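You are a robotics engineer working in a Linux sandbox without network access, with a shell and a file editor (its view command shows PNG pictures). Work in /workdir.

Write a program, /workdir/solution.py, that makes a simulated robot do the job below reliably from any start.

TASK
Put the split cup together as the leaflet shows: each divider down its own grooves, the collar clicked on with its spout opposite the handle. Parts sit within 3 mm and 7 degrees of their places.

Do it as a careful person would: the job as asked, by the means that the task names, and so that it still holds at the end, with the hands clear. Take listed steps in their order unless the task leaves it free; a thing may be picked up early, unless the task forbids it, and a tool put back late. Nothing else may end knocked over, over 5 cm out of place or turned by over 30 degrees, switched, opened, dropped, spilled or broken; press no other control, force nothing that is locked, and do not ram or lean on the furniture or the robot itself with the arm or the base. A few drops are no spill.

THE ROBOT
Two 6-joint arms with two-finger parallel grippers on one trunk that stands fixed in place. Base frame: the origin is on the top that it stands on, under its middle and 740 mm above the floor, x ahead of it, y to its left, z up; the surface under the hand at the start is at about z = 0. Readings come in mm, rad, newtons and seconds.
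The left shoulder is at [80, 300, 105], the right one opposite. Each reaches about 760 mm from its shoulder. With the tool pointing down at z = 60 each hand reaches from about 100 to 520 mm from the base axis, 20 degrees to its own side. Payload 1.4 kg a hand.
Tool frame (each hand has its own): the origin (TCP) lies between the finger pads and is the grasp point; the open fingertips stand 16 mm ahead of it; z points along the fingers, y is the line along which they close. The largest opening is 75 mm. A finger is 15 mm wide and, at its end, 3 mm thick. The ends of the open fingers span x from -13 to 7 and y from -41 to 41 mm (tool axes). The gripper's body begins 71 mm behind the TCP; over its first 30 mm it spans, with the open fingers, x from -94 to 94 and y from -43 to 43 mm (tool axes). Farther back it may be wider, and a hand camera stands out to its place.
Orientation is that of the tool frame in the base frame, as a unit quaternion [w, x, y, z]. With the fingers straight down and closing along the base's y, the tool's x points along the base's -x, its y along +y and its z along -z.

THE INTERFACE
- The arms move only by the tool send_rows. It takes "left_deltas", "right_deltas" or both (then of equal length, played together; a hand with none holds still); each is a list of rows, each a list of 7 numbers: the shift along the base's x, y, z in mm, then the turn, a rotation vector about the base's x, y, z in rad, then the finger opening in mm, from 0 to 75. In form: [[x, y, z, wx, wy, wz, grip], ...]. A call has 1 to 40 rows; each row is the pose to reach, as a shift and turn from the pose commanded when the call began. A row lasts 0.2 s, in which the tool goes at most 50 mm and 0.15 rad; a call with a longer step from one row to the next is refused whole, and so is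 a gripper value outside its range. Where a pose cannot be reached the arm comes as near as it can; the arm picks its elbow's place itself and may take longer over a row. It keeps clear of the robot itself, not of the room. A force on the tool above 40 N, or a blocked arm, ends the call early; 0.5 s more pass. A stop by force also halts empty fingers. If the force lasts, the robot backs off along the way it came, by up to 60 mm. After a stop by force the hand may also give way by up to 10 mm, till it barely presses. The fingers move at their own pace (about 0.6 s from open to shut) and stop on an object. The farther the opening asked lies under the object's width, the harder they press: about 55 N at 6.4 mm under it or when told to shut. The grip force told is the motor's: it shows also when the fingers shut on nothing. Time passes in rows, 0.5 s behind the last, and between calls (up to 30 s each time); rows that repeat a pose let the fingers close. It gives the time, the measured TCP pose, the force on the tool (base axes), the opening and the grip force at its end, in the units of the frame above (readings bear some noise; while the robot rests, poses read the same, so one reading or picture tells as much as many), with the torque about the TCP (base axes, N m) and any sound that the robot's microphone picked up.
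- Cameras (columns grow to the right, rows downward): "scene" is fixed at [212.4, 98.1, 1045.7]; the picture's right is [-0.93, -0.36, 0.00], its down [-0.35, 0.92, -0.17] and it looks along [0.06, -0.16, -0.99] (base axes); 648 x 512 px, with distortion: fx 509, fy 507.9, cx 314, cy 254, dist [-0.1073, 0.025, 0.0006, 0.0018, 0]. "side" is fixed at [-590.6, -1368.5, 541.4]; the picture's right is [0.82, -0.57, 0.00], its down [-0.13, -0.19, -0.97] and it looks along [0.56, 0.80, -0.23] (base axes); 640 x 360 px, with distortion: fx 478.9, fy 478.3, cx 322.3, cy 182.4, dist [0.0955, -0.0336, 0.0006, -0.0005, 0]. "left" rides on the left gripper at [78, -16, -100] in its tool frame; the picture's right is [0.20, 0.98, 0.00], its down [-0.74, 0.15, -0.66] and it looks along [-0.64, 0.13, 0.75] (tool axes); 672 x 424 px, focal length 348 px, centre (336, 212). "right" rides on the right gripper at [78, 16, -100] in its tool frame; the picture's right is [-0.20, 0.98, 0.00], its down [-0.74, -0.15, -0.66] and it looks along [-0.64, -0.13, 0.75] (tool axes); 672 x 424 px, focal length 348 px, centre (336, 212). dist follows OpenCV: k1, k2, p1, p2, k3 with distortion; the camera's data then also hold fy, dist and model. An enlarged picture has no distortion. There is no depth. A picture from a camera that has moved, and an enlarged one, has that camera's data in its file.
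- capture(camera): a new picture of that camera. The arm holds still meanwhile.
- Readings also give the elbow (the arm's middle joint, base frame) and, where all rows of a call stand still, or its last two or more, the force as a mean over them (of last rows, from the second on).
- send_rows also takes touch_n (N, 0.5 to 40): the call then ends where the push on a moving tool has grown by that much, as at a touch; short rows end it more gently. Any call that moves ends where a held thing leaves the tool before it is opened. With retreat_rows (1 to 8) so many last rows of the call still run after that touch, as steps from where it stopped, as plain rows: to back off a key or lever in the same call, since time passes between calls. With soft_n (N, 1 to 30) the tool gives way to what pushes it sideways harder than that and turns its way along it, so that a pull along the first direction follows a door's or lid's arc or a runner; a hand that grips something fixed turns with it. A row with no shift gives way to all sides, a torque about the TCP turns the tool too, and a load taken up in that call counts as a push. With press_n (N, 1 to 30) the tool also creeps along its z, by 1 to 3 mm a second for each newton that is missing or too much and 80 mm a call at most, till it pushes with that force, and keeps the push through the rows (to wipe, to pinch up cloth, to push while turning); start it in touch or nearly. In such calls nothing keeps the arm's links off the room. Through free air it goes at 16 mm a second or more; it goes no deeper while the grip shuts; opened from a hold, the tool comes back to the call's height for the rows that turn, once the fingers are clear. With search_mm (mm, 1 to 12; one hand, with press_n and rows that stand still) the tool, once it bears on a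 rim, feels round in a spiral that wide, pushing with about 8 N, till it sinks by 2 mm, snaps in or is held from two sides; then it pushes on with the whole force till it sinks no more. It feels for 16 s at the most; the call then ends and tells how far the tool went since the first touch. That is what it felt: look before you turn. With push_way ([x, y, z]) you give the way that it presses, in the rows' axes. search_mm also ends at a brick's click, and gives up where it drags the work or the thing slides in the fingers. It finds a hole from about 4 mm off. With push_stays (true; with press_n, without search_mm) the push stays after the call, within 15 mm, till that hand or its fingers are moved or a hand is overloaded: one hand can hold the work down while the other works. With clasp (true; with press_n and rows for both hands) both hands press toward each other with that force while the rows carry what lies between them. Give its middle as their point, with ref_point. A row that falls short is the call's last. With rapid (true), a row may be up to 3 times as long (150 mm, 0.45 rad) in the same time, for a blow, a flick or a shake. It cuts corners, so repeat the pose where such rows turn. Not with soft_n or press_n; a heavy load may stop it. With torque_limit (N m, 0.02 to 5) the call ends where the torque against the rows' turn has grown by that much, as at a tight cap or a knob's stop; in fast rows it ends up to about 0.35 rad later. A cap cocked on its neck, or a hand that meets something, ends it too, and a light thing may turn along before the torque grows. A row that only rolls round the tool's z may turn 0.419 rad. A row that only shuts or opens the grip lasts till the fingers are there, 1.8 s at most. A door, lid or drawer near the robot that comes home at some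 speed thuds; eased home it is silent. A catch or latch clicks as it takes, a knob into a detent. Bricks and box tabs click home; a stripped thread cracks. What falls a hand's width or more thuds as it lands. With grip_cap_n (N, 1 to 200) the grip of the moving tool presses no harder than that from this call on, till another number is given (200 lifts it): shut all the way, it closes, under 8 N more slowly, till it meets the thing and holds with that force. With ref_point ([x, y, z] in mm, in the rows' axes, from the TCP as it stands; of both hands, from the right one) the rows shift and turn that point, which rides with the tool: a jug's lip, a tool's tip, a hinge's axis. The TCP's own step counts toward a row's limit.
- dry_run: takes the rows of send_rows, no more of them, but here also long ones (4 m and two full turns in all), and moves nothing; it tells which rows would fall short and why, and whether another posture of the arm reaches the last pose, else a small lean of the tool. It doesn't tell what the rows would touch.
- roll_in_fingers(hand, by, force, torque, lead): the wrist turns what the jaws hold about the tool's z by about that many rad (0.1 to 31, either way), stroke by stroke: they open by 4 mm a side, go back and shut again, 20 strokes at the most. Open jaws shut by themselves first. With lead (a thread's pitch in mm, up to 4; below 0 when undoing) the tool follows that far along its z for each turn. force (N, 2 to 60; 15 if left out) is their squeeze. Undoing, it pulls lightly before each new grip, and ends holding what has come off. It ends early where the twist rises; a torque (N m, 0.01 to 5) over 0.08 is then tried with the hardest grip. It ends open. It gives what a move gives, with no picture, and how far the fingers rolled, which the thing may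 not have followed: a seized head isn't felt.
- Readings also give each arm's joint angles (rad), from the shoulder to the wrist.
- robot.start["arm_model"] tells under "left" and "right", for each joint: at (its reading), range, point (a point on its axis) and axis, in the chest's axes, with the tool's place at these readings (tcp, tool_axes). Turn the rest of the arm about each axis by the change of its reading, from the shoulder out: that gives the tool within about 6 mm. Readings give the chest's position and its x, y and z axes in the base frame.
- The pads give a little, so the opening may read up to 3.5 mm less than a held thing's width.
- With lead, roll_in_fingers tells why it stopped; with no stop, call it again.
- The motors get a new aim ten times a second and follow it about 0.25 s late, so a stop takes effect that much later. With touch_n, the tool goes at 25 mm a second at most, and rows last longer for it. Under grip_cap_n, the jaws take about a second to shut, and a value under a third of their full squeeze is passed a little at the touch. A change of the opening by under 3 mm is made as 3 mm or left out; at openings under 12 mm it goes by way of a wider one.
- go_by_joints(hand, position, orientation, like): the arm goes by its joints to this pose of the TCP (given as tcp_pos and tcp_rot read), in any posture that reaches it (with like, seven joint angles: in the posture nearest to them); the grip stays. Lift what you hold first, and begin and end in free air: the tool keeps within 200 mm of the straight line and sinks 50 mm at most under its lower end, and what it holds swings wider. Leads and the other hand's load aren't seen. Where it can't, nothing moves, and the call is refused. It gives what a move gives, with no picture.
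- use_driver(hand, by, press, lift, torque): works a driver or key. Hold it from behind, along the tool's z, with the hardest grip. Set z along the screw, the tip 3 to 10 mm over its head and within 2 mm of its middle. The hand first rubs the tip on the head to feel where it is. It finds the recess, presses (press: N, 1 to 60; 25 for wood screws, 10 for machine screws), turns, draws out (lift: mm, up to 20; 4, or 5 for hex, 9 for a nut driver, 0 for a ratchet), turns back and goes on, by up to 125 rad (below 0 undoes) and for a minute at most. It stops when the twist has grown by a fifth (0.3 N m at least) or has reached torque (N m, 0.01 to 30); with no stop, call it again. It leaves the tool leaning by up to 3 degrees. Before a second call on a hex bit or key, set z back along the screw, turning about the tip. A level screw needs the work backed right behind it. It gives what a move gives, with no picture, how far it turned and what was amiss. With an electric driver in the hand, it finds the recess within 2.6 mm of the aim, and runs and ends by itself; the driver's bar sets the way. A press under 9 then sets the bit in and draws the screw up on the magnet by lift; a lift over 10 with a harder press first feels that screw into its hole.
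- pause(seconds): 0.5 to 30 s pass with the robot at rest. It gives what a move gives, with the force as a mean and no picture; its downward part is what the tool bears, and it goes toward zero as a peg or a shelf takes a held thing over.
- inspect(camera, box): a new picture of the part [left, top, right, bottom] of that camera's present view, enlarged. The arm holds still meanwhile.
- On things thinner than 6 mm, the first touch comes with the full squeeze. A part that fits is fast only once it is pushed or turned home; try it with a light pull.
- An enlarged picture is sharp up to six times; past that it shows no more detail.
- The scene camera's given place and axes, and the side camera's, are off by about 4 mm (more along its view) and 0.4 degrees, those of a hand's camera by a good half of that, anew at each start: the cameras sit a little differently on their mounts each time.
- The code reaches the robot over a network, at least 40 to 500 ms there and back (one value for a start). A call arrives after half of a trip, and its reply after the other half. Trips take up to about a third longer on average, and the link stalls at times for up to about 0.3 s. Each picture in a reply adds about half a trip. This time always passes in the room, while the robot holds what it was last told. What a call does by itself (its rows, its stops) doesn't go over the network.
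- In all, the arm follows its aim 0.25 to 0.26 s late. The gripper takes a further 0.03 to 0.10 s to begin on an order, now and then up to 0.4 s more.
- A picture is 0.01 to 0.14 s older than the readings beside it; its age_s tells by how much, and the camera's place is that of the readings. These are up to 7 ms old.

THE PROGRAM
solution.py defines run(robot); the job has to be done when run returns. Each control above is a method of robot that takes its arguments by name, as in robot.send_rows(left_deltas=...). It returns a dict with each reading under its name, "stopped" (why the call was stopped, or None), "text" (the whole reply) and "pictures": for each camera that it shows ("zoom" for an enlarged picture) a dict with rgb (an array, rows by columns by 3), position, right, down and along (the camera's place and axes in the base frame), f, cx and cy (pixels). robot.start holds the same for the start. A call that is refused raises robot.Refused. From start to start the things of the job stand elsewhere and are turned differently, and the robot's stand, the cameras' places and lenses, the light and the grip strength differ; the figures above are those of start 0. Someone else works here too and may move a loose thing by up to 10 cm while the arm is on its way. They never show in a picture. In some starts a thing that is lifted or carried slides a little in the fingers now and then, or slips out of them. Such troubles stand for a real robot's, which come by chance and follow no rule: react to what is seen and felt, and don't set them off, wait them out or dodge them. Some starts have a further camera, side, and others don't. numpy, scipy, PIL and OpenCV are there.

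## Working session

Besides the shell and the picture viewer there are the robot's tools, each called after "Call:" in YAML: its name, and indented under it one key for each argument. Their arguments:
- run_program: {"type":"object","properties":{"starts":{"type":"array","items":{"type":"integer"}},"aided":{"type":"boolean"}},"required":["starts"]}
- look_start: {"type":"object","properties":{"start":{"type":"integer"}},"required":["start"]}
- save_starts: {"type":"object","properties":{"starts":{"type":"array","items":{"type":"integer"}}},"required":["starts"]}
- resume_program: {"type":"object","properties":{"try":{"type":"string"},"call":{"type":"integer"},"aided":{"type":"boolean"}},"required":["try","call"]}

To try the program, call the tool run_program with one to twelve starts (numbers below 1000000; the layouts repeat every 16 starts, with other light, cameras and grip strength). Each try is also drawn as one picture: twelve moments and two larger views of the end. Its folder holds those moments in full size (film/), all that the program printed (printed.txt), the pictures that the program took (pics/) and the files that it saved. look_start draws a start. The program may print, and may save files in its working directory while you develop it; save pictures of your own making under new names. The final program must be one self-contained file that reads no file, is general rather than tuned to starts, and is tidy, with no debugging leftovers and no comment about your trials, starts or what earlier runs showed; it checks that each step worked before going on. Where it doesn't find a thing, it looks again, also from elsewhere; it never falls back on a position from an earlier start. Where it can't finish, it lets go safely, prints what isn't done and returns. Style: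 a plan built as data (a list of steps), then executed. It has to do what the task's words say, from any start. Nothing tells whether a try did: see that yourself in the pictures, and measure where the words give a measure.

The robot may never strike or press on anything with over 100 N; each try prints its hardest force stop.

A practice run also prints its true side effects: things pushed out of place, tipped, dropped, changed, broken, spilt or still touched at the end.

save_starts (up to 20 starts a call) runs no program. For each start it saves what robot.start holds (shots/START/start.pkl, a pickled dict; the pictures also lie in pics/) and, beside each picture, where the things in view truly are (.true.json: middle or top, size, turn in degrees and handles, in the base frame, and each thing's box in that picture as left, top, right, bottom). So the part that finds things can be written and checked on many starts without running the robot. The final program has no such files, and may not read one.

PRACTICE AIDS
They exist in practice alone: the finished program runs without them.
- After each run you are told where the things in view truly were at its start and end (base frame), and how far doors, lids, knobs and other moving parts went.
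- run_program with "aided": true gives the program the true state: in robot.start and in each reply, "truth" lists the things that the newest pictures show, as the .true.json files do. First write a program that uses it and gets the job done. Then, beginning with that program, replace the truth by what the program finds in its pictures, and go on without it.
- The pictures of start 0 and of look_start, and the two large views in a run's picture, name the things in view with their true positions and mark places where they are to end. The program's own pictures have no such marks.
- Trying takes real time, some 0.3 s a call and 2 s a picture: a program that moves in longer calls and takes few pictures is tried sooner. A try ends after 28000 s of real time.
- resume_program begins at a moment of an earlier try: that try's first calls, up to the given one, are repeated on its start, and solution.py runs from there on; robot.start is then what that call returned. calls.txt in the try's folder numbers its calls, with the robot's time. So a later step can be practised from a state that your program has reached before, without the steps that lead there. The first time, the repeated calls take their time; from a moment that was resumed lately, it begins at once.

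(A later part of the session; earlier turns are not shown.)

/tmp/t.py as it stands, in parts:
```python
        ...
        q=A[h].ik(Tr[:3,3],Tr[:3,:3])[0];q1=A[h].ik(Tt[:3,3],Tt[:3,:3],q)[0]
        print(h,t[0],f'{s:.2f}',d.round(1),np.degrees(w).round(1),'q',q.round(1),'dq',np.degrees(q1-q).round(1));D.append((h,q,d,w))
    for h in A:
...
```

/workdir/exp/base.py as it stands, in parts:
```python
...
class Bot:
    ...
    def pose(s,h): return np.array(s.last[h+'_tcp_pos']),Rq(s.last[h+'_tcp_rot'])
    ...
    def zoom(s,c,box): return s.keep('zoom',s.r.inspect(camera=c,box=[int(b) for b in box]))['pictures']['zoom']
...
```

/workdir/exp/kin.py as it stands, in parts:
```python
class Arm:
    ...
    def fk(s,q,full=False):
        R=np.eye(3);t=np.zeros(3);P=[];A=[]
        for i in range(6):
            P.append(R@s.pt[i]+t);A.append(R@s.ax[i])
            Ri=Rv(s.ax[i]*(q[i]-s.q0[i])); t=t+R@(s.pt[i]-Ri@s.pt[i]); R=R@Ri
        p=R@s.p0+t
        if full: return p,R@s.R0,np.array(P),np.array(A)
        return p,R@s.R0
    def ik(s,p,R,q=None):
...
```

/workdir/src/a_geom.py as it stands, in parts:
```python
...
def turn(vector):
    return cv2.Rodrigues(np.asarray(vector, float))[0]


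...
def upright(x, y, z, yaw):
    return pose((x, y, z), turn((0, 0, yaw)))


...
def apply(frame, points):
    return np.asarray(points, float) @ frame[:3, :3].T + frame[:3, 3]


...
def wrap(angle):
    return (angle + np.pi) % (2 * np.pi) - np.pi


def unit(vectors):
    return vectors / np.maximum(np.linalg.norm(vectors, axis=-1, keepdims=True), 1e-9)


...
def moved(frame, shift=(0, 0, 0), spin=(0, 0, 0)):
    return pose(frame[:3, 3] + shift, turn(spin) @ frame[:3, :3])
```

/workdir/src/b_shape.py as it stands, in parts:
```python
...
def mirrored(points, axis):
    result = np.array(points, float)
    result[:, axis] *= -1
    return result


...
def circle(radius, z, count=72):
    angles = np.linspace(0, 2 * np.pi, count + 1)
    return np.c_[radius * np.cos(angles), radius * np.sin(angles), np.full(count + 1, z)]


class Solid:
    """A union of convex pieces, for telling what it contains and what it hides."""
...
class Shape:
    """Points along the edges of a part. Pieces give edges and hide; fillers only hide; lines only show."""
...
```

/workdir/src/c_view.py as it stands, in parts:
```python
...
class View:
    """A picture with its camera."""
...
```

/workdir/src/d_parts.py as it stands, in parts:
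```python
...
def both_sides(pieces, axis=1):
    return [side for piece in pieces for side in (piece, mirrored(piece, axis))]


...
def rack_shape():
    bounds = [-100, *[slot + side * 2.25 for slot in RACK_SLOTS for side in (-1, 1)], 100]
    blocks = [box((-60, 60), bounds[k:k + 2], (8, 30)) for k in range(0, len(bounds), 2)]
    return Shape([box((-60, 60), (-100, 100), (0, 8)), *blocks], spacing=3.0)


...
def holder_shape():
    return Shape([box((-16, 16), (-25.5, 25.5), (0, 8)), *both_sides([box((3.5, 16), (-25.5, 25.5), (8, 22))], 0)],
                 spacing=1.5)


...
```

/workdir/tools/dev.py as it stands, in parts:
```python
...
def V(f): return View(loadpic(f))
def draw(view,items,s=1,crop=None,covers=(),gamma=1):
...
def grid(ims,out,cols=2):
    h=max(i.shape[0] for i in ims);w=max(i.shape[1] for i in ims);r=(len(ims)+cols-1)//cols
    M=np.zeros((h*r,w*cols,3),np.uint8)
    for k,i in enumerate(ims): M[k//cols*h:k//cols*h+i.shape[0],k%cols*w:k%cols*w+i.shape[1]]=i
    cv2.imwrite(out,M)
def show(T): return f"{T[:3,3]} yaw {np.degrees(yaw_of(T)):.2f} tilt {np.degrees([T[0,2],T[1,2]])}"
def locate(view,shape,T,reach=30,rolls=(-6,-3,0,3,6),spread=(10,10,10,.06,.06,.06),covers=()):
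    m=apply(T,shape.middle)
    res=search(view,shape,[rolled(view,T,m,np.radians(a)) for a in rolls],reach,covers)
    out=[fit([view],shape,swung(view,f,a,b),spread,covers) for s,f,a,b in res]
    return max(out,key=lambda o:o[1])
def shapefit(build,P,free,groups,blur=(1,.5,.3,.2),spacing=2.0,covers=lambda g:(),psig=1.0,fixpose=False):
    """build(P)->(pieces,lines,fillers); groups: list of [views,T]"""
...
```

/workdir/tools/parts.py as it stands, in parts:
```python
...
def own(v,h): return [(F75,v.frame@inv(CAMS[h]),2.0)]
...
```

```bash
cd /workdir; python3 - <<'E'
s=open('/tmp/t.py').read()
s=s[:s.index("        print(h,t[0]")]+"        q=A[h].ik(Tr[:3,3],Tr[:3,:3])[0];D.append((h,q,d,w,t[0]))\n    out[run]=D\npickle.dump(out,open('/tmp/err.pkl','wb'))\n"
exec(s)
E
cat > /tmp/t2.py <<'E'
exec(open('/workdir/tools/dev.py').read());exec(open('exp/base.py').read());exec(open('exp/kin.py').read())
out=pickle.load(open('/tmp/err.pkl','rb'))
for run,D in out.items():
    log=pickle.load(open(f'runs/{run}/log.pkl','rb'));A={h:Arm(log[0],h) for h in('left','right')}
    for h in A:
        M=[];y=[]
        for hh,q,d,w,t in D:
            if hh!=h: continue
            p,R,P,X=A[h].fk(q,True);J=np.vstack([np.cross(X,p-P).T,X.T*200]);Z=np.zeros((3,3))
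            M.append(np.c_[J,np.vstack([R*100,Z]),np.vstack([np.eye(3)*100,Z]),np.vstack([np.eye(3)*100*(t!=338),Z])]);y.append(np.r_[d,w*200])
        M=np.vstack(M);y=np.concatenate(y);x=np.linalg.solve(M.T@M+np.diag([100]*6+[100]*3+[10]*3+[100]*3),M.T@y);print(h,np.degrees(x[:6]),x[6:]*100,'res',(y-M@x).reshape(-1,6).std(0))
E
python3 /tmp/t2.py
cat > /tmp/t3.py <<'E'
exec(open('/workdir/tools/parts.py').read())
def rack(P):
    g=P.get;b=[-g('L'),*[s*g('p')/42+k*g('w') for s in RACK_SLOTS for k in(-1,1)],g('L')]
    return [box((-g('X'),g('X')),(-g('L'),g('L')),(0,g('z1'))),*[box((-g('X'),g('X')),b[k:k+2],(g('z1'),g('z2'))) for k in range(0,12,2)]],[],[]
PR=dict(L=100,p=42,w=2.25,X=60,z1=8,z2=30)
import glob
fs=sorted(glob.glob('runs/006_start0/pics/*zoom.png'))[8:11]+['runs/005_start0/pics/'+n for n in('034_zoom','039_zoom','045_zoom','046_zoom')]
G=[];T=upright(357,180,0,-np.pi/2)
def cov(g): return own(g[0][0],'left')+[(DIVIDERS[c].solid,g[1]@pose((0,x-357,8)),2.) for c,x in(('pink',273),('pink',315),('teal',357),('purple',399),('teal',441))]
for f in fs:
    v=V(f);T1,s=locate(v,RACK,T,covers=cov([[v],T]));G.append([[v],T1])
PR=shapefit(rack,PR,['L','w','X','z1','z2'],G,blur=(2,1.5,1,.7,.5,.3),psig=3,covers=cov)
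for g in G: print(show(g[1]))
def holder(P):
    g=P.get;return [box((-g('X'),g('X')),(-g('Y'),g('Y')),(0,g('z1'))),*both_sides([box((g('s'),g('X')),(-g('Y'),g('Y')),(g('z1'),g('z2')))],0),box((-g('t'),g('t')),(-g('c'),g('c')),(g('z1')+1,g('zt')))],[],[]
PO=dict(X=16,Y=25.5,z1=8,z2=22,s=3.5,t=2.5,c=19.5,zt=40);sh=Shape(*holder(PO),spacing=1);G2=[]
for f in('runs/004_start4/pics/074_zoom','runs/004_start4/pics/078_zoom'):
    v=V(f);T1,s=locate(v,sh,upright(278,-350,0,0),covers=own(v,'right'),reach=15);G2.append([[v],T1])
PO=shapefit(holder,PO,['X','Y','z1','z2','s','t','zt'],G2,blur=(1.5,1,.7,.5,.3,.2),psig=3,spacing=1)
for g in G2: print(show(g[1]))
grid([cv2.resize(i,None,fx=.75,fy=.75,interpolation=cv2.INTER_AREA) for i in[draw(G[i][0][0],[(Shape(*rack(PR)),G[i][1])],covers=cov(G[i])) for i in(1,4)]+[draw(g[0][0],[(Shape(*holder(PO),spacing=1),g[1])],gamma=.7) for g in G2]],'v/a.png')
E
python3 /tmp/t3.py
```

```text
left [-0.89  0.41 -0.08  1.06 -0.14 -2.03] [ 3.24 -0.37 -0.38 -2.2  -2.67  2.54  3.08 -2.78  4.11] res [0.47 0.84 0.55 1.33 0.99 0.69]
right [ 0.01 -0.32  0.05  3.86  0.36  1.21] [-3.47  0.09 -3.41 14.24  2.14 -4.72  1.61  2.06 -2.25] res [0.4  0.42 0.29 0.33 0.31 0.57]
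left [-0.26  0.76 -0.47  1.11 -0.28 -1.59] [ 1.06 -0.96  1.42  0.53  2.07  2.5  -0.07 -3.36  4.88] res [0.55 1.08 1.76 2.18 1.38 0.71]
right [-0.32 -0.4   0.7   3.4   0.55  1.  ] [-4.81 -0.77  2.34 11.94  4.16 -2.3   3.98  3.72 -2.13] res [0.5  0.51 0.35 0.26 0.55 0.61]
L=99.89(0.05) w=2.00(0.02) X=59.56(0.07) z1=8.34(0.19) z2=26.67(0.07)
[0.86 0.81 0.88 0.86 0.8  0.89 0.89]
[359.58 177.54  -0.44] yaw -89.17 tilt [-0.07  0.01]
[364.17 176.83   1.76] yaw -89.14 tilt [-0.79  0.95]
[364.81 178.56   2.52] yaw -89.02 tilt [-0.8   0.46]
[360.18 176.32  -0.61] yaw -89.22 tilt [-0.34  0.25]
[363.46 176.94   1.44] yaw -88.95 tilt [-0.68  0.78]
[363.4  177.76   4.6 ] yaw -89.07 tilt [-0.96  1.11]
[363.48 177.77   4.57] yaw -89.09 tilt [-1.    1.08]
X=16.21(0.04) Y=25.22(0.05) z1=8.98(0.19) z2=18.98(0.13) s=3.17(0.03) t=2.43(0.02) zt=39.51(0.19)
[0.89 0.86]
[ 279.95 -345.8     0.71] yaw 2.92 tilt [ 0.17 -1.18]
[ 278.71 -342.75    0.2 ] yaw 3.05 tilt [ 0.6  -1.53]
```

View /workdir/v/a.png

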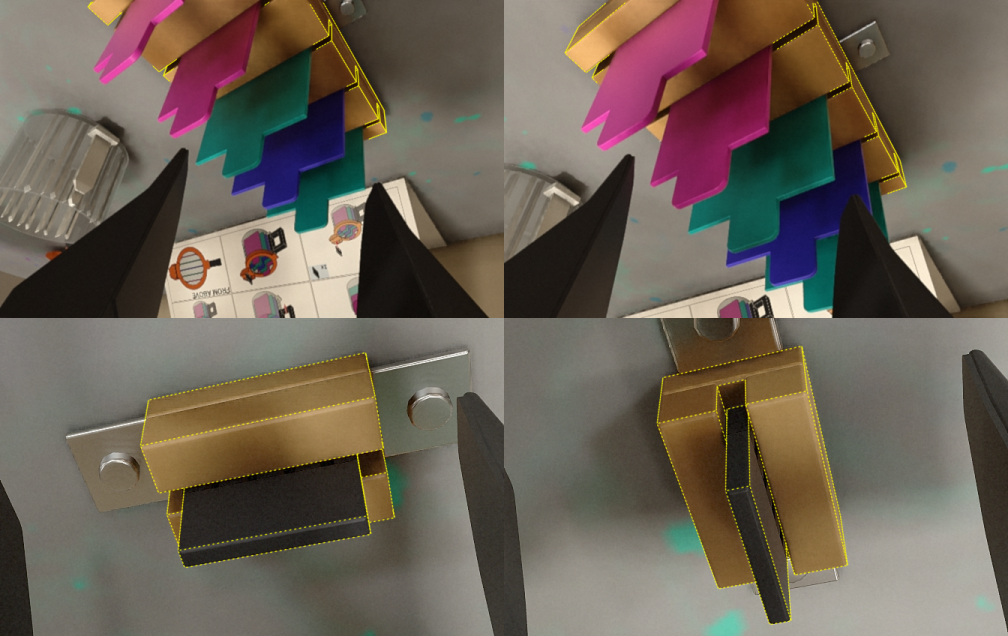

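```bash
cd /workdir; sed -i 's/side \* 2.25 for slot/side * 2.1 for slot/; s/bounds\[k:k + 2\], (8, 30))/bounds[k:k + 2], (8, 26.8))/; s/box((-60, 60), /box((-59.6, 59.6), /g; s/box((-16, 16), (-25.5, 25.5), (0, 8)), \*both_sides(\[box((3.5, 16), (-25.5, 25.5), (8, 22))/box((-16.2, 16.2), (-25.2, 25.2), (0, 8)), *both_sides([box((3.2, 16.2), (-25.2, 25.2), (8, 19.2))/' src/d_parts.py
cat > src/e_arm.py <<'E'
# ---------------------------------------------------------------- the arms

JOINTS = [0, 1, 3, 4, 5, 6]
FRICTION_LAG = np.array([5, 9, 10, 7, 6, 7]) * 1e-3
OPEN = 75.0
DOWN = np.diag([-1.0, 1.0, -1.0])


class Trouble(Exception):
    """A step did not work."""


class Dropped(Trouble):
    """The hand has lost what it held."""


def hand_axes(yaw, pitch):
    """Fingers down, then leaning by pitch toward the heading yaw."""
    return turn((0, 0, yaw)) @ turn((0, -pitch, 0)) @ DOWN


def between(first, second, count):
    shift, spin = gap(first, second)
    return [moved(first, shift * k / count, spin * k / count) for k in range(1, count + 1)]


class Arm:
    """One arm. 'Read' poses are the motors'; 'true' poses have the error that the cameras have shown added."""

    def __init__(self, robot, side):
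        self.robot, self.side = robot, side
        start = robot.start
        model, chest = start['arm_model'][side], np.array(start['chest position'])
        self.zero = np.array(model['at'])[JOINTS]
        self.limits = np.array(model['range'])[JOINTS]
        self.pivots = np.array(model['point'])[JOINTS] + chest
        self.axes = unit(np.array(model['axis'])[JOINTS])
        self.zero_tool = pose(model['tcp'] + chest, Rotation.from_matrix(np.array(model['tool_axes']).T).as_matrix())
        self.base = self.pivots[0, :2]
        self.joints = self.zero
        self.note(start)
        self.aim = self.read
        self.mount = inv(self.read) @ View(start['pictures'][side]).frame
        self.opening = self.width
        self.load = np.zeros((0, 3))
        self.lag, self.bias = np.zeros(6), np.zeros(6)
        self.error = np.zeros(15)
        self.doubt = np.diag(np.square([0.02, 0.02, 0.02, 0.05, 0.03, 0.03, 3, 3, 3, 12, 12, 8, 0.01, 0.01, 0.01]))
        self.learned_at = self.read

    # -- kinematics

    def links(self, joints):
        """How each link has moved from the model's posture, for a list of postures."""
        joints = np.atleast_2d(joints)
        chain, result = np.tile(np.eye(4), (len(joints), 1, 1)), []
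        for k in range(6):
            cross = np.cross(np.eye(3), self.axes[k])
            angle = (joints[:, k] - self.zero[k])[:, None, None]
            step = np.tile(np.eye(4), (len(joints), 1, 1))
            step[:, :3, :3] += np.sin(angle) * cross + (1 - np.cos(angle)) * (cross @ cross)
            step[:, :3, 3] = self.pivots[k] - step[:, :3, :3] @ self.pivots[k]
            chain = chain @ step
            result.append(chain)
        return np.stack(result, axis=1)

    def tools(self, joints):
        return self.links(joints)[:, -1] @ self.zero_tool

    def rates(self, joints):
        """The tool's pose and its Jacobian."""
        links = self.links(joints)[0]
        tool = links[-1] @ self.zero_tool
        axes = np.einsum('kij,kj->ki', links[:, :3, :3], self.axes)
        pivots = np.einsum('kij,kj->ki', links[:, :3, :3], self.pivots) + links[:, :3, 3]
        return tool, np.vstack([np.cross(axes, tool[:3, 3] - pivots).T, axes.T])

    def solve(self, read, seed=None):
        """Joint angles for a read pose, or None."""
        if seed is None:
            ways = [tool[:2, 3] - self.base - 100 * tool[:2, 2] for tool in (read, self.zero_tool)]
            swing = np.arctan2(*ways[0][::-1]) - np.arctan2(*ways[1][::-1])
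            seed = np.array([self.zero[0] + wrap(swing) * np.sign(self.axes[0, 2]), 0.3, 1.4, 1.2, 1.57, 0])
        joints, weights = np.array(seed, float), np.array([1, 1, 1, 200, 200, 200])
        for _ in range(30):
            tool, jacobian = self.rates(joints)
            miss, jacobian = np.concatenate(gap(tool, read)) * weights, jacobian * weights[:, None]
            if np.abs(miss).max() < 0.02:
                return joints
            step = np.linalg.solve(jacobian.T @ jacobian + 50 * np.eye(6), jacobian.T @ miss)
            joints += step * min(1, 0.6 / np.abs(step).max())
        return None

    def room(self, joints):
        """How far the nearest joint is from its end."""
        return np.minimum(joints - self.limits[:, 0], self.limits[:, 1] - joints).min()

    def posture(self, true, seed=None, room=0.04):
        """Joint angles that bring the hand to a true pose, or None."""
        joints = self.solve(true, seed) if seed is None else seed
        for _ in range(2):
            if joints is not None:
                offset = self.error_rates(joints) @ self.error
                joints = self.solve(moved(true, -offset[:3], -offset[3:]), joints)
        return joints if joints is not None and self.room(joints) >= room else None

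    # -- the error of the readings

    def error_rates(self, joints):
        tool, jacobian = self.rates(joints)
        return np.hstack([jacobian, np.vstack([tool[:3, :3], np.zeros((3, 3))]), np.eye(6)])

    def made_true(self, read):
        offset = self.error_rates(self.joints) @ self.error
        return moved(read, offset[:3], offset[3:])

    @property
    def true(self):
        return self.made_true(self.read)

    def learn(self, read, true):
        """Takes in that the hand, read at one pose, was seen to be at another."""
        shift, spin = gap(self.learned_at, read)
        way = min(np.linalg.norm(shift) / 200 + np.linalg.norm(spin), 1.5)
        self.doubt[9:, 9:] += np.diag(np.square([1.5] * 3 + [0.005] * 3)) * (0.1 + way)
        rates = self.error_rates(self.joints)
        noise = np.diag(np.square([0.4] * 3 + [0.003] * 3))
        gain = self.doubt @ rates.T @ np.linalg.inv(rates @ self.doubt @ rates.T + noise)
        self.error += gain @ (np.concatenate(gap(read, true)) - rates @ self.error)
        self.doubt -= gain @ rates @ self.doubt
        self.learned_at = read

    # -- the room that the arm takes

    def balls(self, joints, opening=None):
        """Centres, for each posture, and radii of balls that cover the arm, the hand and its load."""
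        links = self.links(joints)
        ends = np.einsum('nkij,kj->nki', links[..., :3, :3], self.pivots) + links[..., :3, 3]
        centres = [ends[:, k] + (ends[:, k + 1] - ends[:, k]) * share
                   for k, shares in ((1, (0.4, 0.7)), (2, (0, 0.25, 0.5, 0.75)), (3, (0, 1)), (4, (1,))) for share in shares]
        half = (self.opening if opening is None else opening) / 2
        finger = [(0, half + 1, 11, 7), (-3, half + 3, -3, 11), (-8, half + 6, -20, 15), (-8, half + 10, -42, 18),
                  (-35, half + 10, -50, 22), (0, 28, -78, 30), (-28, 28, -78, 28)]
        camera = self.mount[:3, 3]
        hand = np.array([*finger, *mirrored(finger, 1), (0, 0, -115, 40), (*camera, 20), (45, camera[1] / 2, -112, 15)])
        local = np.vstack([hand[:, :3], self.load])
        offset = self.error_rates(np.atleast_2d(joints)[-1]) @ self.error
        tools = links[:, -1] @ self.zero_tool
        held = local @ (turn(offset[3:]) @ tools[:, :3, :3]).transpose(0, 2, 1) + tools[:, None, :3, 3] + offset[:3]
        radii = np.r_[[45, 45, 55, 50, 50, 50, 48, 42, 40], hand[:, 3], np.zeros(len(self.load))]
        return np.concatenate([np.stack(centres, axis=1), held], axis=1), radii

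    # -- moving

    def note(self, reply):
        w, x, y, z = reply[self.side + '_tcp_rot']
        self.read = pose(reply[self.side + '_tcp_pos'], Rotation.from_quat([x, y, z, w]).as_matrix())
        joints = np.array(reply[self.side + '_joint angles'])[JOINTS]
        exact = self.solve(self.read, joints)
        self.joints = joints if exact is None else exact
        self.width = reply[self.side + '_width']
        self.force = np.array(reply[self.side + '_force'])

    def rows(self, aims):
        return {self.side + '_deltas': [[*map(float, np.concatenate(gap(self.aim, aim))), float(self.opening)]
                                        for aim in aims]}

    def send(self, aims, **limits):
        """Plays commanded poses. Gives the last reply."""
        steps = []
        for aim in aims:
            last = steps[-1] if steps else self.aim
            shift, spin = gap(last, aim)
            steps += between(last, aim, int(max(np.linalg.norm(shift) / 48, np.linalg.norm(spin) / 0.145)) + 1)
        for first in range(0, len(steps), 40):
            chunk = steps[first:first + 40]
            reply = self.robot.send_rows(**self.rows(chunk), **limits)
            self.note(reply)
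            self.aim = chunk[-1]
            if reply['stopped'] or 'out of reach' in reply['text']:
                self.aim, self.lag, self.bias = self.read, np.zeros(6), np.zeros(6)
                break
        if len(self.load) and self.width < 0.5:
            raise Dropped('the fingers are empty')
        return reply

    def follow(self, path, **limits):
        """Runs through postures, leading each joint by what its friction holds it back."""
        aims, last = [], self.joints
        for joints in path:
            self.lag = np.clip(self.lag + 6 * (joints - last), -FRICTION_LAG, FRICTION_LAG)
            aims.append(joints + self.lag + self.bias)
            last = joints
        return self.send(self.tools(np.array(aims)), **limits)

    def follow_free(self, path, gain=0.5):
        """The same in free air, where it has to arrive."""
        reply = self.follow(path)
        if reply['stopped'] or 'out of reach' in reply['text']:
            raise Trouble(f"the {self.side} arm stopped short: {reply['stopped'] or 'out of reach'}")
        self.bias = np.clip(self.bias + gain * (path[-1] - self.joints), -0.03, 0.03)
        return reply

    def line(self, goal, step):
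        """Postures along the straight way to a true pose."""
        shift, spin = gap(self.true, goal)
        count = int(max(np.linalg.norm(shift) / step, np.linalg.norm(spin) / 0.1)) + 1
        path = [self.joints]
        for waypoint in between(self.true, goal, count):
            path.append(self.posture(waypoint, path[-1], room=0.015))
            if path[-1] is None:
                raise Trouble(f'the {self.side} arm cannot reach there')
        return path[1:]

    def glide(self, goal, step=10.0):
        return self.follow_free(self.line(goal, step), gain=0.3)

    def ease(self, goal, back, point=(0, 0, 0), within=0.5, tries=4):
        """Brings a point of the tool exactly to its place. The hand backs off and comes in the same way
        each time, so that friction repeats and can be aimed off for."""
        end = self.posture(goal, self.joints, room=0.015)
        start = self.posture(moved(goal, back), self.joints, room=0.0)
        if end is None or start is None:
            raise Trouble(f'the {self.side} arm cannot reach there')
        run_up = np.copysign(np.maximum(np.abs(start - end), 1.5 * FRICTION_LAG), start - end)
        for _ in range(tries):
            self.follow_free([end + share * run_up for share in (1, 1, 0.6, 0.3, 0)], gain=0.9)
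            miss = np.linalg.norm(apply(self.true, point) - apply(goal, point))
            if miss < within:
                break
        return miss

    def grip(self, opening):
        self.opening = opening
        self.send([self.aim])


E
cat > src/f_room.py <<'E'
# ---------------------------------------------------------------- keeping clear


def post(radius, top):
    return np.vstack([circle(radius, z, 12)[:-1] for z in (-50, top)])


class Room:
    """What the arms have to keep clear of."""

    def __init__(self, arms):
        self.arms = arms
        self.fixed = [post(35, 700), post(58, 80), *[post(50, 130) + (*arm.base, 0) for arm in arms]]
        self.things = {}
        self.random = np.random.default_rng(0)

    def solid(self, without=()):
        return Solid([*self.fixed, *[piece for name, piece in self.things.items() if name not in without]])

    def clearance(self, arm, path, solid, opening=None, other=None):
        """For each ball of the arm, its least distance from the table, the things and the other arm."""
        centres, radii = arm.balls(path, opening)
        distance = np.minimum(solid.distance(centres.reshape(-1, 3)).reshape(centres.shape[:2]), centres[..., 2])
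        distance[:, 0] = np.inf
        partner = self.arms[arm is self.arms[0]]
        others, sizes = partner.balls(partner.joints if other is None else other)
        apart = np.linalg.norm(centres[:, :, None] - others.reshape(-1, 3), axis=3) - np.tile(sizes, len(others))
        return (np.minimum(distance, apart.min(axis=2) - ARM_GAP) - radii).min(axis=0)

    @staticmethod
    def spread(arm, corners, step, spin):
        """Postures from corner to corner, in steps that move the tool by no more than this."""
        path = []
        for a, b in zip(corners, corners[1:]):
            tools = arm.tools(np.linspace(a, b, 9))
            shift = np.linalg.norm(np.diff(tools[:, :3, 3], axis=0), axis=1).max() * 8
            angle = max(np.linalg.norm(gap(*pair)[1]) for pair in zip(tools, tools[1:])) * 8
            path += list(np.linspace(a, b, int(max(shift / step, angle / spin)) + 2)[1:])
        return path

    def route(self, arm, end, margin=18.0):
        """Corners of a clear way to a posture: straight, or by way of one or two others."""
        solid, start = self.solid(), arm.joints
        at_ends = self.clearance(arm, np.array([start, end]), solid)
        needed = np.minimum(margin, at_ends - 2)
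        yield_order = [[]]
        for count, size in ((1, 0.15), (2, 0.15), (1, 0.35), (2, 0.3), (2, 0.55)):
            shares = np.sort(self.random.uniform(0, 1, (120, count, 1)), axis=1)
            vias = start + shares * (end - start) + self.random.normal(0, size, (120, count, 6)) * (1, 1, 1, 1, 0.4, 0.3)
            vias = np.clip(vias, arm.limits[:, 0] + 0.05, arm.limits[:, 1] - 0.05)
            yield_order += sorted(vias, key=lambda via: np.linalg.norm(np.diff([start, *via, end], axis=0), axis=1).sum())
        for vias in yield_order:
            corners = [start, *vias, end]
            path = np.vstack([np.linspace(a, b, int(np.abs(b - a).max() / 0.03) + 2) for a, b in zip(corners, corners[1:])])
            if all((self.clearance(arm, part, solid) >= needed).all() for part in (path[::6], path)):
                yield corners

    def travel(self, arm, end):
        """Takes the arm to a posture along a clear way."""
        if end is None:
            raise Trouble(f'the {arm.side} arm cannot reach there')
        pace = 0.6 if len(arm.load) else 1.0
        for _, corners in zip(range(8), self.route(arm, end)):
            path = []
            for pair in zip(corners, corners[1:]):
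                path += [*self.spread(arm, pair, 36 * pace, 0.12 * pace), pair[1]]
            sketch = arm.tools(np.array(path[::-1][::len(path) // 38 + 1][::-1]))
            if 'short' not in arm.robot.dry_run(**arm.rows(sketch))['text']:
                arm.follow_free(path[:-1])
                return
        raise Trouble(f'there is no clear way for the {arm.side} arm')


ARM_GAP = 20.0

E
cat > exp/e5.py <<'E'
import pickle
np.set_printoptions(precision=2,suppress=True,linewidth=200)
def parked(arm,heading,reach=190,z=215):
    return arm.posture(pose((*(arm.base+reach*np.array([np.cos(heading),np.sin(heading)])),z),hand_axes(heading,np.radians(25))))
def run(robot):
    arms=[Arm(robot,s) for s in('left','right')];room=Room(arms)
    r=robot.dry_run(left_deltas=[[0,0,10,0,0,0,75]]);print(r)
    r=robot.dry_run(left_deltas=[[0,0,10,0,0,0,75],[0,0,200,0,0,0,75]]);print(r)
    for arm,hd in zip(arms,(30,-75)):
        h=np.arctan2(*(arm.read[:2,3]-arm.base)[::-1])
        for hh in(h,np.radians(hd)):
            q=parked(arm,hh);print(q)
            path=room.spread(arm,[arm.joints,q],36,.12);arm.follow_free(path);print(((q-arm.joints)*1000).round(),(arm.bias*1000).round(),gap(arm.read,arm.tools(q)[0])[0])
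    robot.capture(camera='scene')
    q=parked(arms[1],np.radians(60));arms[1].follow_free(room.spread(arms[1],[arms[1].joints,q],36,.12))
    robot.capture(camera='scene')
    if robot.start['left_tcp_pos'][0]>390:
        a=arms[1]
        for k in range(4):
            g=pose((250+k,-200+k,170),hand_axes(.8,.4))
            if k==0: a.follow_free(room.spread(a,[a.joints,a.posture(g)],36,.12))
            print([round(a.ease(g,(0,0,10),(0,0,60),tries=1),2) for i in range(4)])
E
cat src/[a-f]_*.py exp/e5.py > solution.py
```

```text
(no output)
```

Call:
run_program:
  starts: [1,8]

```text
start 1: the program ran to its end; ended at 12 s after 9 calls; force stops 0; side effects: none; picture: runs/007_start1/film.png
truly, at the start (base frame, mm): purple divider middle [225.0, 56.0, 62.0], turned -45.0 degrees; teal divider middle [196.0, 26.0, 62.0], turned -45.0 degrees; teal divider middle [255.0, 85.0, 62.0], turned -45.0 degrees; pink divider middle [136.0, -34.0, 62.0], turned -45.0 degrees; pink divider middle [166.0, -4.0, 62.0], turned -45.0 degrees; black handle middle [266.0, -409.0, 32.0], turned -154.0 degrees; flow comb middle [515.0, -404.0, 24.0], turned 45.0 degrees; spout collar middle [662.0, -343.0, 14.0], turned 96.0 degrees; cup leaflet middle [536.0, 67.0, 133.0], turned -46.0 degrees; split cup middle [347.0, -152.0, 48.0], turned -45.0 degrees
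truly, at the end (base frame, mm): purple divider middle [225.0, 56.0, 62.0], turned -45.0 degrees; teal divider middle [196.0, 26.0, 62.0], turned -45.0 degrees; teal divider middle [255.0, 85.0, 62.0], turned -45.0 degrees; pink divider middle [136.0, -34.0, 62.0], turned -45.0 degrees; pink divider middle [166.0, -4.0, 62.0], turned -45.0 degrees; black handle middle [266.0, -409.0, 32.0], turned -154.0 degrees; flow comb middle [515.0, -404.0, 24.0], turned 45.0 degrees; spout collar middle [662.0, -343.0, 14.0], turned 96.0 degrees; split cup middle [347.0, -152.0, 48.0], turned -45.0 degrees; cup leaflet middle [536.0, 67.0, 133.0], turned -46.0 degrees
{'stopped': None, 'text': 'every row is in reach', 'every row is in reach': '', 'pictures': {}}
{'stopped': None, 'text': 'left hand would fall short: row 2 (row 2: joint 4 at its end (1 is at the shoulder); short by 151.0 mm and 0.0 rad; no clear posture reaches the last pose from here)', 'left hand would fall short': 'row 2 (row 2: joint 4 at its end (1 is at the shoulder); short by 151.0 mm and 0.0 rad; no clear posture reaches the last pose from here)', 'pictures': {}}
[ 0.23 -0.47  1.82  1.35  1.57  0.  ]
[-0. -0.  2. -3. -2.  1.] [-0. -0.  1. -1. -1.  0.] [ 0.15 -0.46 -0.5 ]
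[-0.52 -0.47  1.82  1.35  1.57  0.  ]
[ 3. 11. -9.  3.  6.  0.] [ 1.  5. -3.  0.  2.  1.] [1.14 1.2  0.5 ]
[-0.95 -0.47  1.82  1.35  1.57 -0.  ]
[-4.  7. -8.  4.  8. -5.] [-2.  4. -4.  2.  4. -2.] [-1.44 -1.94  0.7 ]
[-1.31 -0.47  1.82  1.35  1.57 -0.  ]
[ -9. -10.   0.   2. -11.  -1.] [-7. -1. -4.  3. -2. -3.] [-0.23  1.47  1.5 ]

start 8: the program ran to its end; ended at 44 s after 26 calls; force stops 0; side effects: none; picture: runs/007_start8/film.png
truly, at the start (base frame, mm): purple divider middle [399.0, 180.0, 62.0], turned -90.0 degrees; teal divider middle [357.0, 180.0, 62.0], turned -90.0 degrees; teal divider middle [441.0, 180.0, 62.0], turned -90.0 degrees; pink divider middle [273.0, 180.0, 62.0], turned -90.0 degrees; pink divider middle [315.0, 180.0, 62.0], turned -90.0 degrees; black handle middle [199.0, -410.0, 32.0], turned 164.0 degrees; flow comb middle [278.0, -350.0, 24.0], turned 0.0 degrees; spout collar middle [468.0, -314.0, 14.0], turned 49.0 degrees; split cup middle [338.0, -52.0, 48.0], turned -90.0 degrees; cup leaflet middle [617.0, 16.0, 133.0], turned -86.0 degrees
truly, at the end (base frame, mm): purple divider middle [399.0, 180.0, 62.0], turned -90.0 degrees; teal divider middle [357.0, 180.0, 62.0], turned -90.0 degrees; teal divider middle [441.0, 180.0, 62.0], turned -90.0 degrees; pink divider middle [273.0, 180.0, 62.0], turned -90.0 degrees; pink divider middle [315.0, 180.0, 62.0], turned -90.0 degrees; black handle middle [199.0, -410.0, 32.0], turned 164.0 degrees; flow comb middle [278.0, -350.0, 24.0], turned 0.0 degrees; spout collar middle [468.0, -314.0, 14.0], turned 49.0 degrees; split cup middle [338.0, -52.0, 48.0], turned -90.0 degrees; cup leaflet middle [617.0, 16.0, 133.0], turned -86.0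 degrees
{'stopped': None, 'text': 'every row is in reach', 'every row is in reach': '', 'pictures': {}}
{'stopped': None, 'text': 'left hand would fall short: row 2 (row 2: joint 4 at its end (1 is at the shoulder); short by 168.0 mm and 0.0 rad; no clear posture reaches the last pose from here)', 'left hand would fall short': 'row 2 (row 2: joint 4 at its end (1 is at the shoulder); short by 168.0 mm and 0.0 rad; no clear posture reaches the last pose from here)', 'pictures': {}}
[ 0.01 -0.47  1.82  1.35  1.57  0.  ]
[ 2. -1. -4.  5.  0.  3.] [ 1. -0. -2.  3.  0.  1.] [-0.91 -0.4   0.8 ]
[-0.52 -0.47  1.82  1.35  1.57  0.  ]
[  2.   1.  10.  -4. -10.  -7.] [ 2.  0.  3.  1. -5. -2.] [ 0.84 -1.5  -2.7 ]
[ 0.01 -0.47  1.82  1.35  1.57  0.  ]
[ 2.  4. -5. -1. -4.  1.] [ 1.  2. -2. -0. -2.  0.] [1.19 1.16 0.6 ]
[-1.31 -0.47  1.82  1.35  1.57  0.  ]
[ -3. -14.   7.  13.  13.  -3.] [-0. -5.  1.  6.  4. -1.] [-4.12  4.47 -0.3 ]
[np.float64(1.36), np.float64(0.54), np.float64(1.05), np.float64(1.12)]
[np.float64(1.24), np.float64(0.46), np.float64(0.64), np.float64(2.1)]
[np.float64(0.54), np.float64(1.11), np.float64(0.74), np.float64(0.61)]
[np.float64(0.48), np.float64(1.48), np.float64(0.3), np.float64(0.4)]
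```

```bash
cd /workdir; ls; wc -l src/*.py; cat src/a_geom.py src/b_shape.py
```

```text
exp
pics
runs
shots
solution.py
src
start0
tools
v
   62 src/a_geom.py
   89 src/b_shape.py
  181 src/c_view.py
   81 src/d_parts.py
  237 src/e_arm.py
   75 src/f_room.py
  725 total
"""Puts the split cup together: dividers, handle, collar and comb, in the leaflet's order."""
import cv2
import numpy as np
from scipy.spatial import ConvexHull
from scipy.spatial.transform import Rotation

# ---------------------------------------------------------------- poses (4 x 4, mm)


def turn(vector):
    return cv2.Rodrigues(np.asarray(vector, float))[0]


def turn_of(matrix):
    return Rotation.from_matrix(matrix).as_rotvec()


def pose(place=(0, 0, 0), axes=None):
    result = np.eye(4)
    result[:3, 3] = place
    if axes is not None:
        result[:3, :3] = axes
    return result


def upright(x, y, z, yaw):
    return pose((x, y, z), turn((0, 0, yaw)))


def inv(frame):
    return pose(-frame[:3, :3].T @ frame[:3, 3], frame[:3, :3].T)


def apply(frame, points):
    return np.asarray(points, float) @ frame[:3, :3].T + frame[:3, 3]


def yaw_of(frame):
    return np.arctan2(frame[1, 0], frame[0, 0])


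def tilt_of(frame):
    return np.arccos(np.clip(frame[2, 2], -1, 1))


def wrap(angle):
    return (angle + np.pi) % (2 * np.pi) - np.pi


def unit(vectors):
    return vectors / np.maximum(np.linalg.norm(vectors, axis=-1, keepdims=True), 1e-9)


def gap(first, second):
    """Shift and turn that lead from the first pose to the second."""
    return second[:3, 3] - first[:3, 3], turn_of(second[:3, :3] @ first[:3, :3].T)


def moved(frame, shift=(0, 0, 0), spin=(0, 0, 0)):
    return pose(frame[:3, 3] + shift, turn(spin) @ frame[:3, :3])


# ---------------------------------------------------------------- edge models


def box(xs, ys, zs):
    return np.array([(x, y, z) for x in xs for y in ys for z in zs], float)


def mirrored(points, axis):
    result = np.array(points, float)
    result[:, axis] *= -1
    return result


def ring_pieces(inner, outer, zs, count=24):
    angles = np.linspace(0, 2 * np.pi, count + 1)
    inner = inner / np.cos(np.pi / count)
    return [np.array([(r * np.cos(a), r * np.sin(a), z) for r in (inner, outer) for a in pair for z in zs])
            for pair in zip(angles, angles[1:])]


def circle(radius, z, count=72):
    angles = np.linspace(0, 2 * np.pi, count + 1)
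    return np.c_[radius * np.cos(angles), radius * np.sin(angles), np.full(count + 1, z)]


class Solid:
    """A union of convex pieces, for telling what it contains and what it hides."""

    def __init__(self, pieces):
        self.pieces = [np.asarray(piece, float) for piece in pieces]
        planes = [np.unique(ConvexHull(piece).equations.round(5) + 0.0, axis=0) for piece in self.pieces]
        self.planes = np.vstack(planes).astype(np.float32)
        self.first = np.cumsum([0] + [len(p) for p in planes[:-1]])

    def heights(self, points):
        return np.asarray(points, np.float32) @ self.planes[:, :3].T + self.planes[:, 3]

    def distance(self, points):
        return np.maximum.reduceat(self.heights(points), self.first, axis=1).min(axis=1)

    def hides(self, points, eye, margin=-0.08):
        start, end = self.heights(points) - margin, self.heights([eye]) - margin
        rate = end - start
        crossing = -start / np.where(np.abs(rate) < 1e-6, 1e-6, rate)
        enters = np.maximum.reduceat(np.where(rate <= -1e-6, crossing, 0), self.first, axis=1)
        leaves = np.minimum.reduceat(np.where(rate > -1e-6, crossing, 1), self.first, axis=1)
        return (np.minimum(leaves, 1) > np.maximum(enters, 0)).any(axis=1)


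def hull_edges(piece):
    hull = ConvexHull(piece)
    for face, corners in enumerate(hull.simplices):
        for k, other in enumerate(hull.neighbors[face]):
            if other > face and hull.equations[face, :3] @ hull.equations[other, :3] < 0.985:
                yield piece[np.delete(corners, k)]


def spaced(edges, spacing):
    points, ways = [np.zeros((0, 3))], [np.zeros((0, 3))]
    for a, b in edges:
        count = int(round(np.linalg.norm(b - a) / spacing))
        points.append(a + np.outer((np.arange(count) + 0.5) / max(count, 1), b - a))
        ways.append(np.tile(unit(b - a), (count, 1)))
    return np.vstack(points), np.vstack(ways)


class Shape:
    """Points along the edges of a part. Pieces give edges and hide; fillers only hide; lines only show."""

    def __init__(self, pieces=(), lines=(), fillers=(), spacing=2.0):
        self.solid = Solid([*pieces, *fillers])
        points, ways = spaced([edge for piece in self.solid.pieces[:len(pieces)] for edge in hull_edges(piece)], spacing)
        keep = self.sharp(points, ways)
        more, more_ways = spaced([pair for line in lines for pair in zip(line, line[1:])], spacing)
        outside = self.solid.distance(more) > -0.1 if len(more) else []
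        self.points = np.vstack([points[keep], more[outside]])
        self.ways = np.vstack([ways[keep], more_ways[outside]])
        self.middle = (self.points.min(axis=0) + self.points.max(axis=0)) / 2

    def sharp(self, points, ways):
        """Drops what lies inside the part or on a seam between two of its pieces."""
        across = unit(np.cross(ways, (0.31, 0.53, 0.79)))
        up = np.cross(ways, across)
        angles = np.linspace(0, 2 * np.pi, 36, endpoint=False)
        filled = np.mean([self.solid.distance(points + 0.25 * (np.cos(a) * across + np.sin(a) * up)) < 1e-3
                          for a in angles], axis=0)
        return (np.abs(filled - 0.5) > 0.04) & (filled < 0.9)
```

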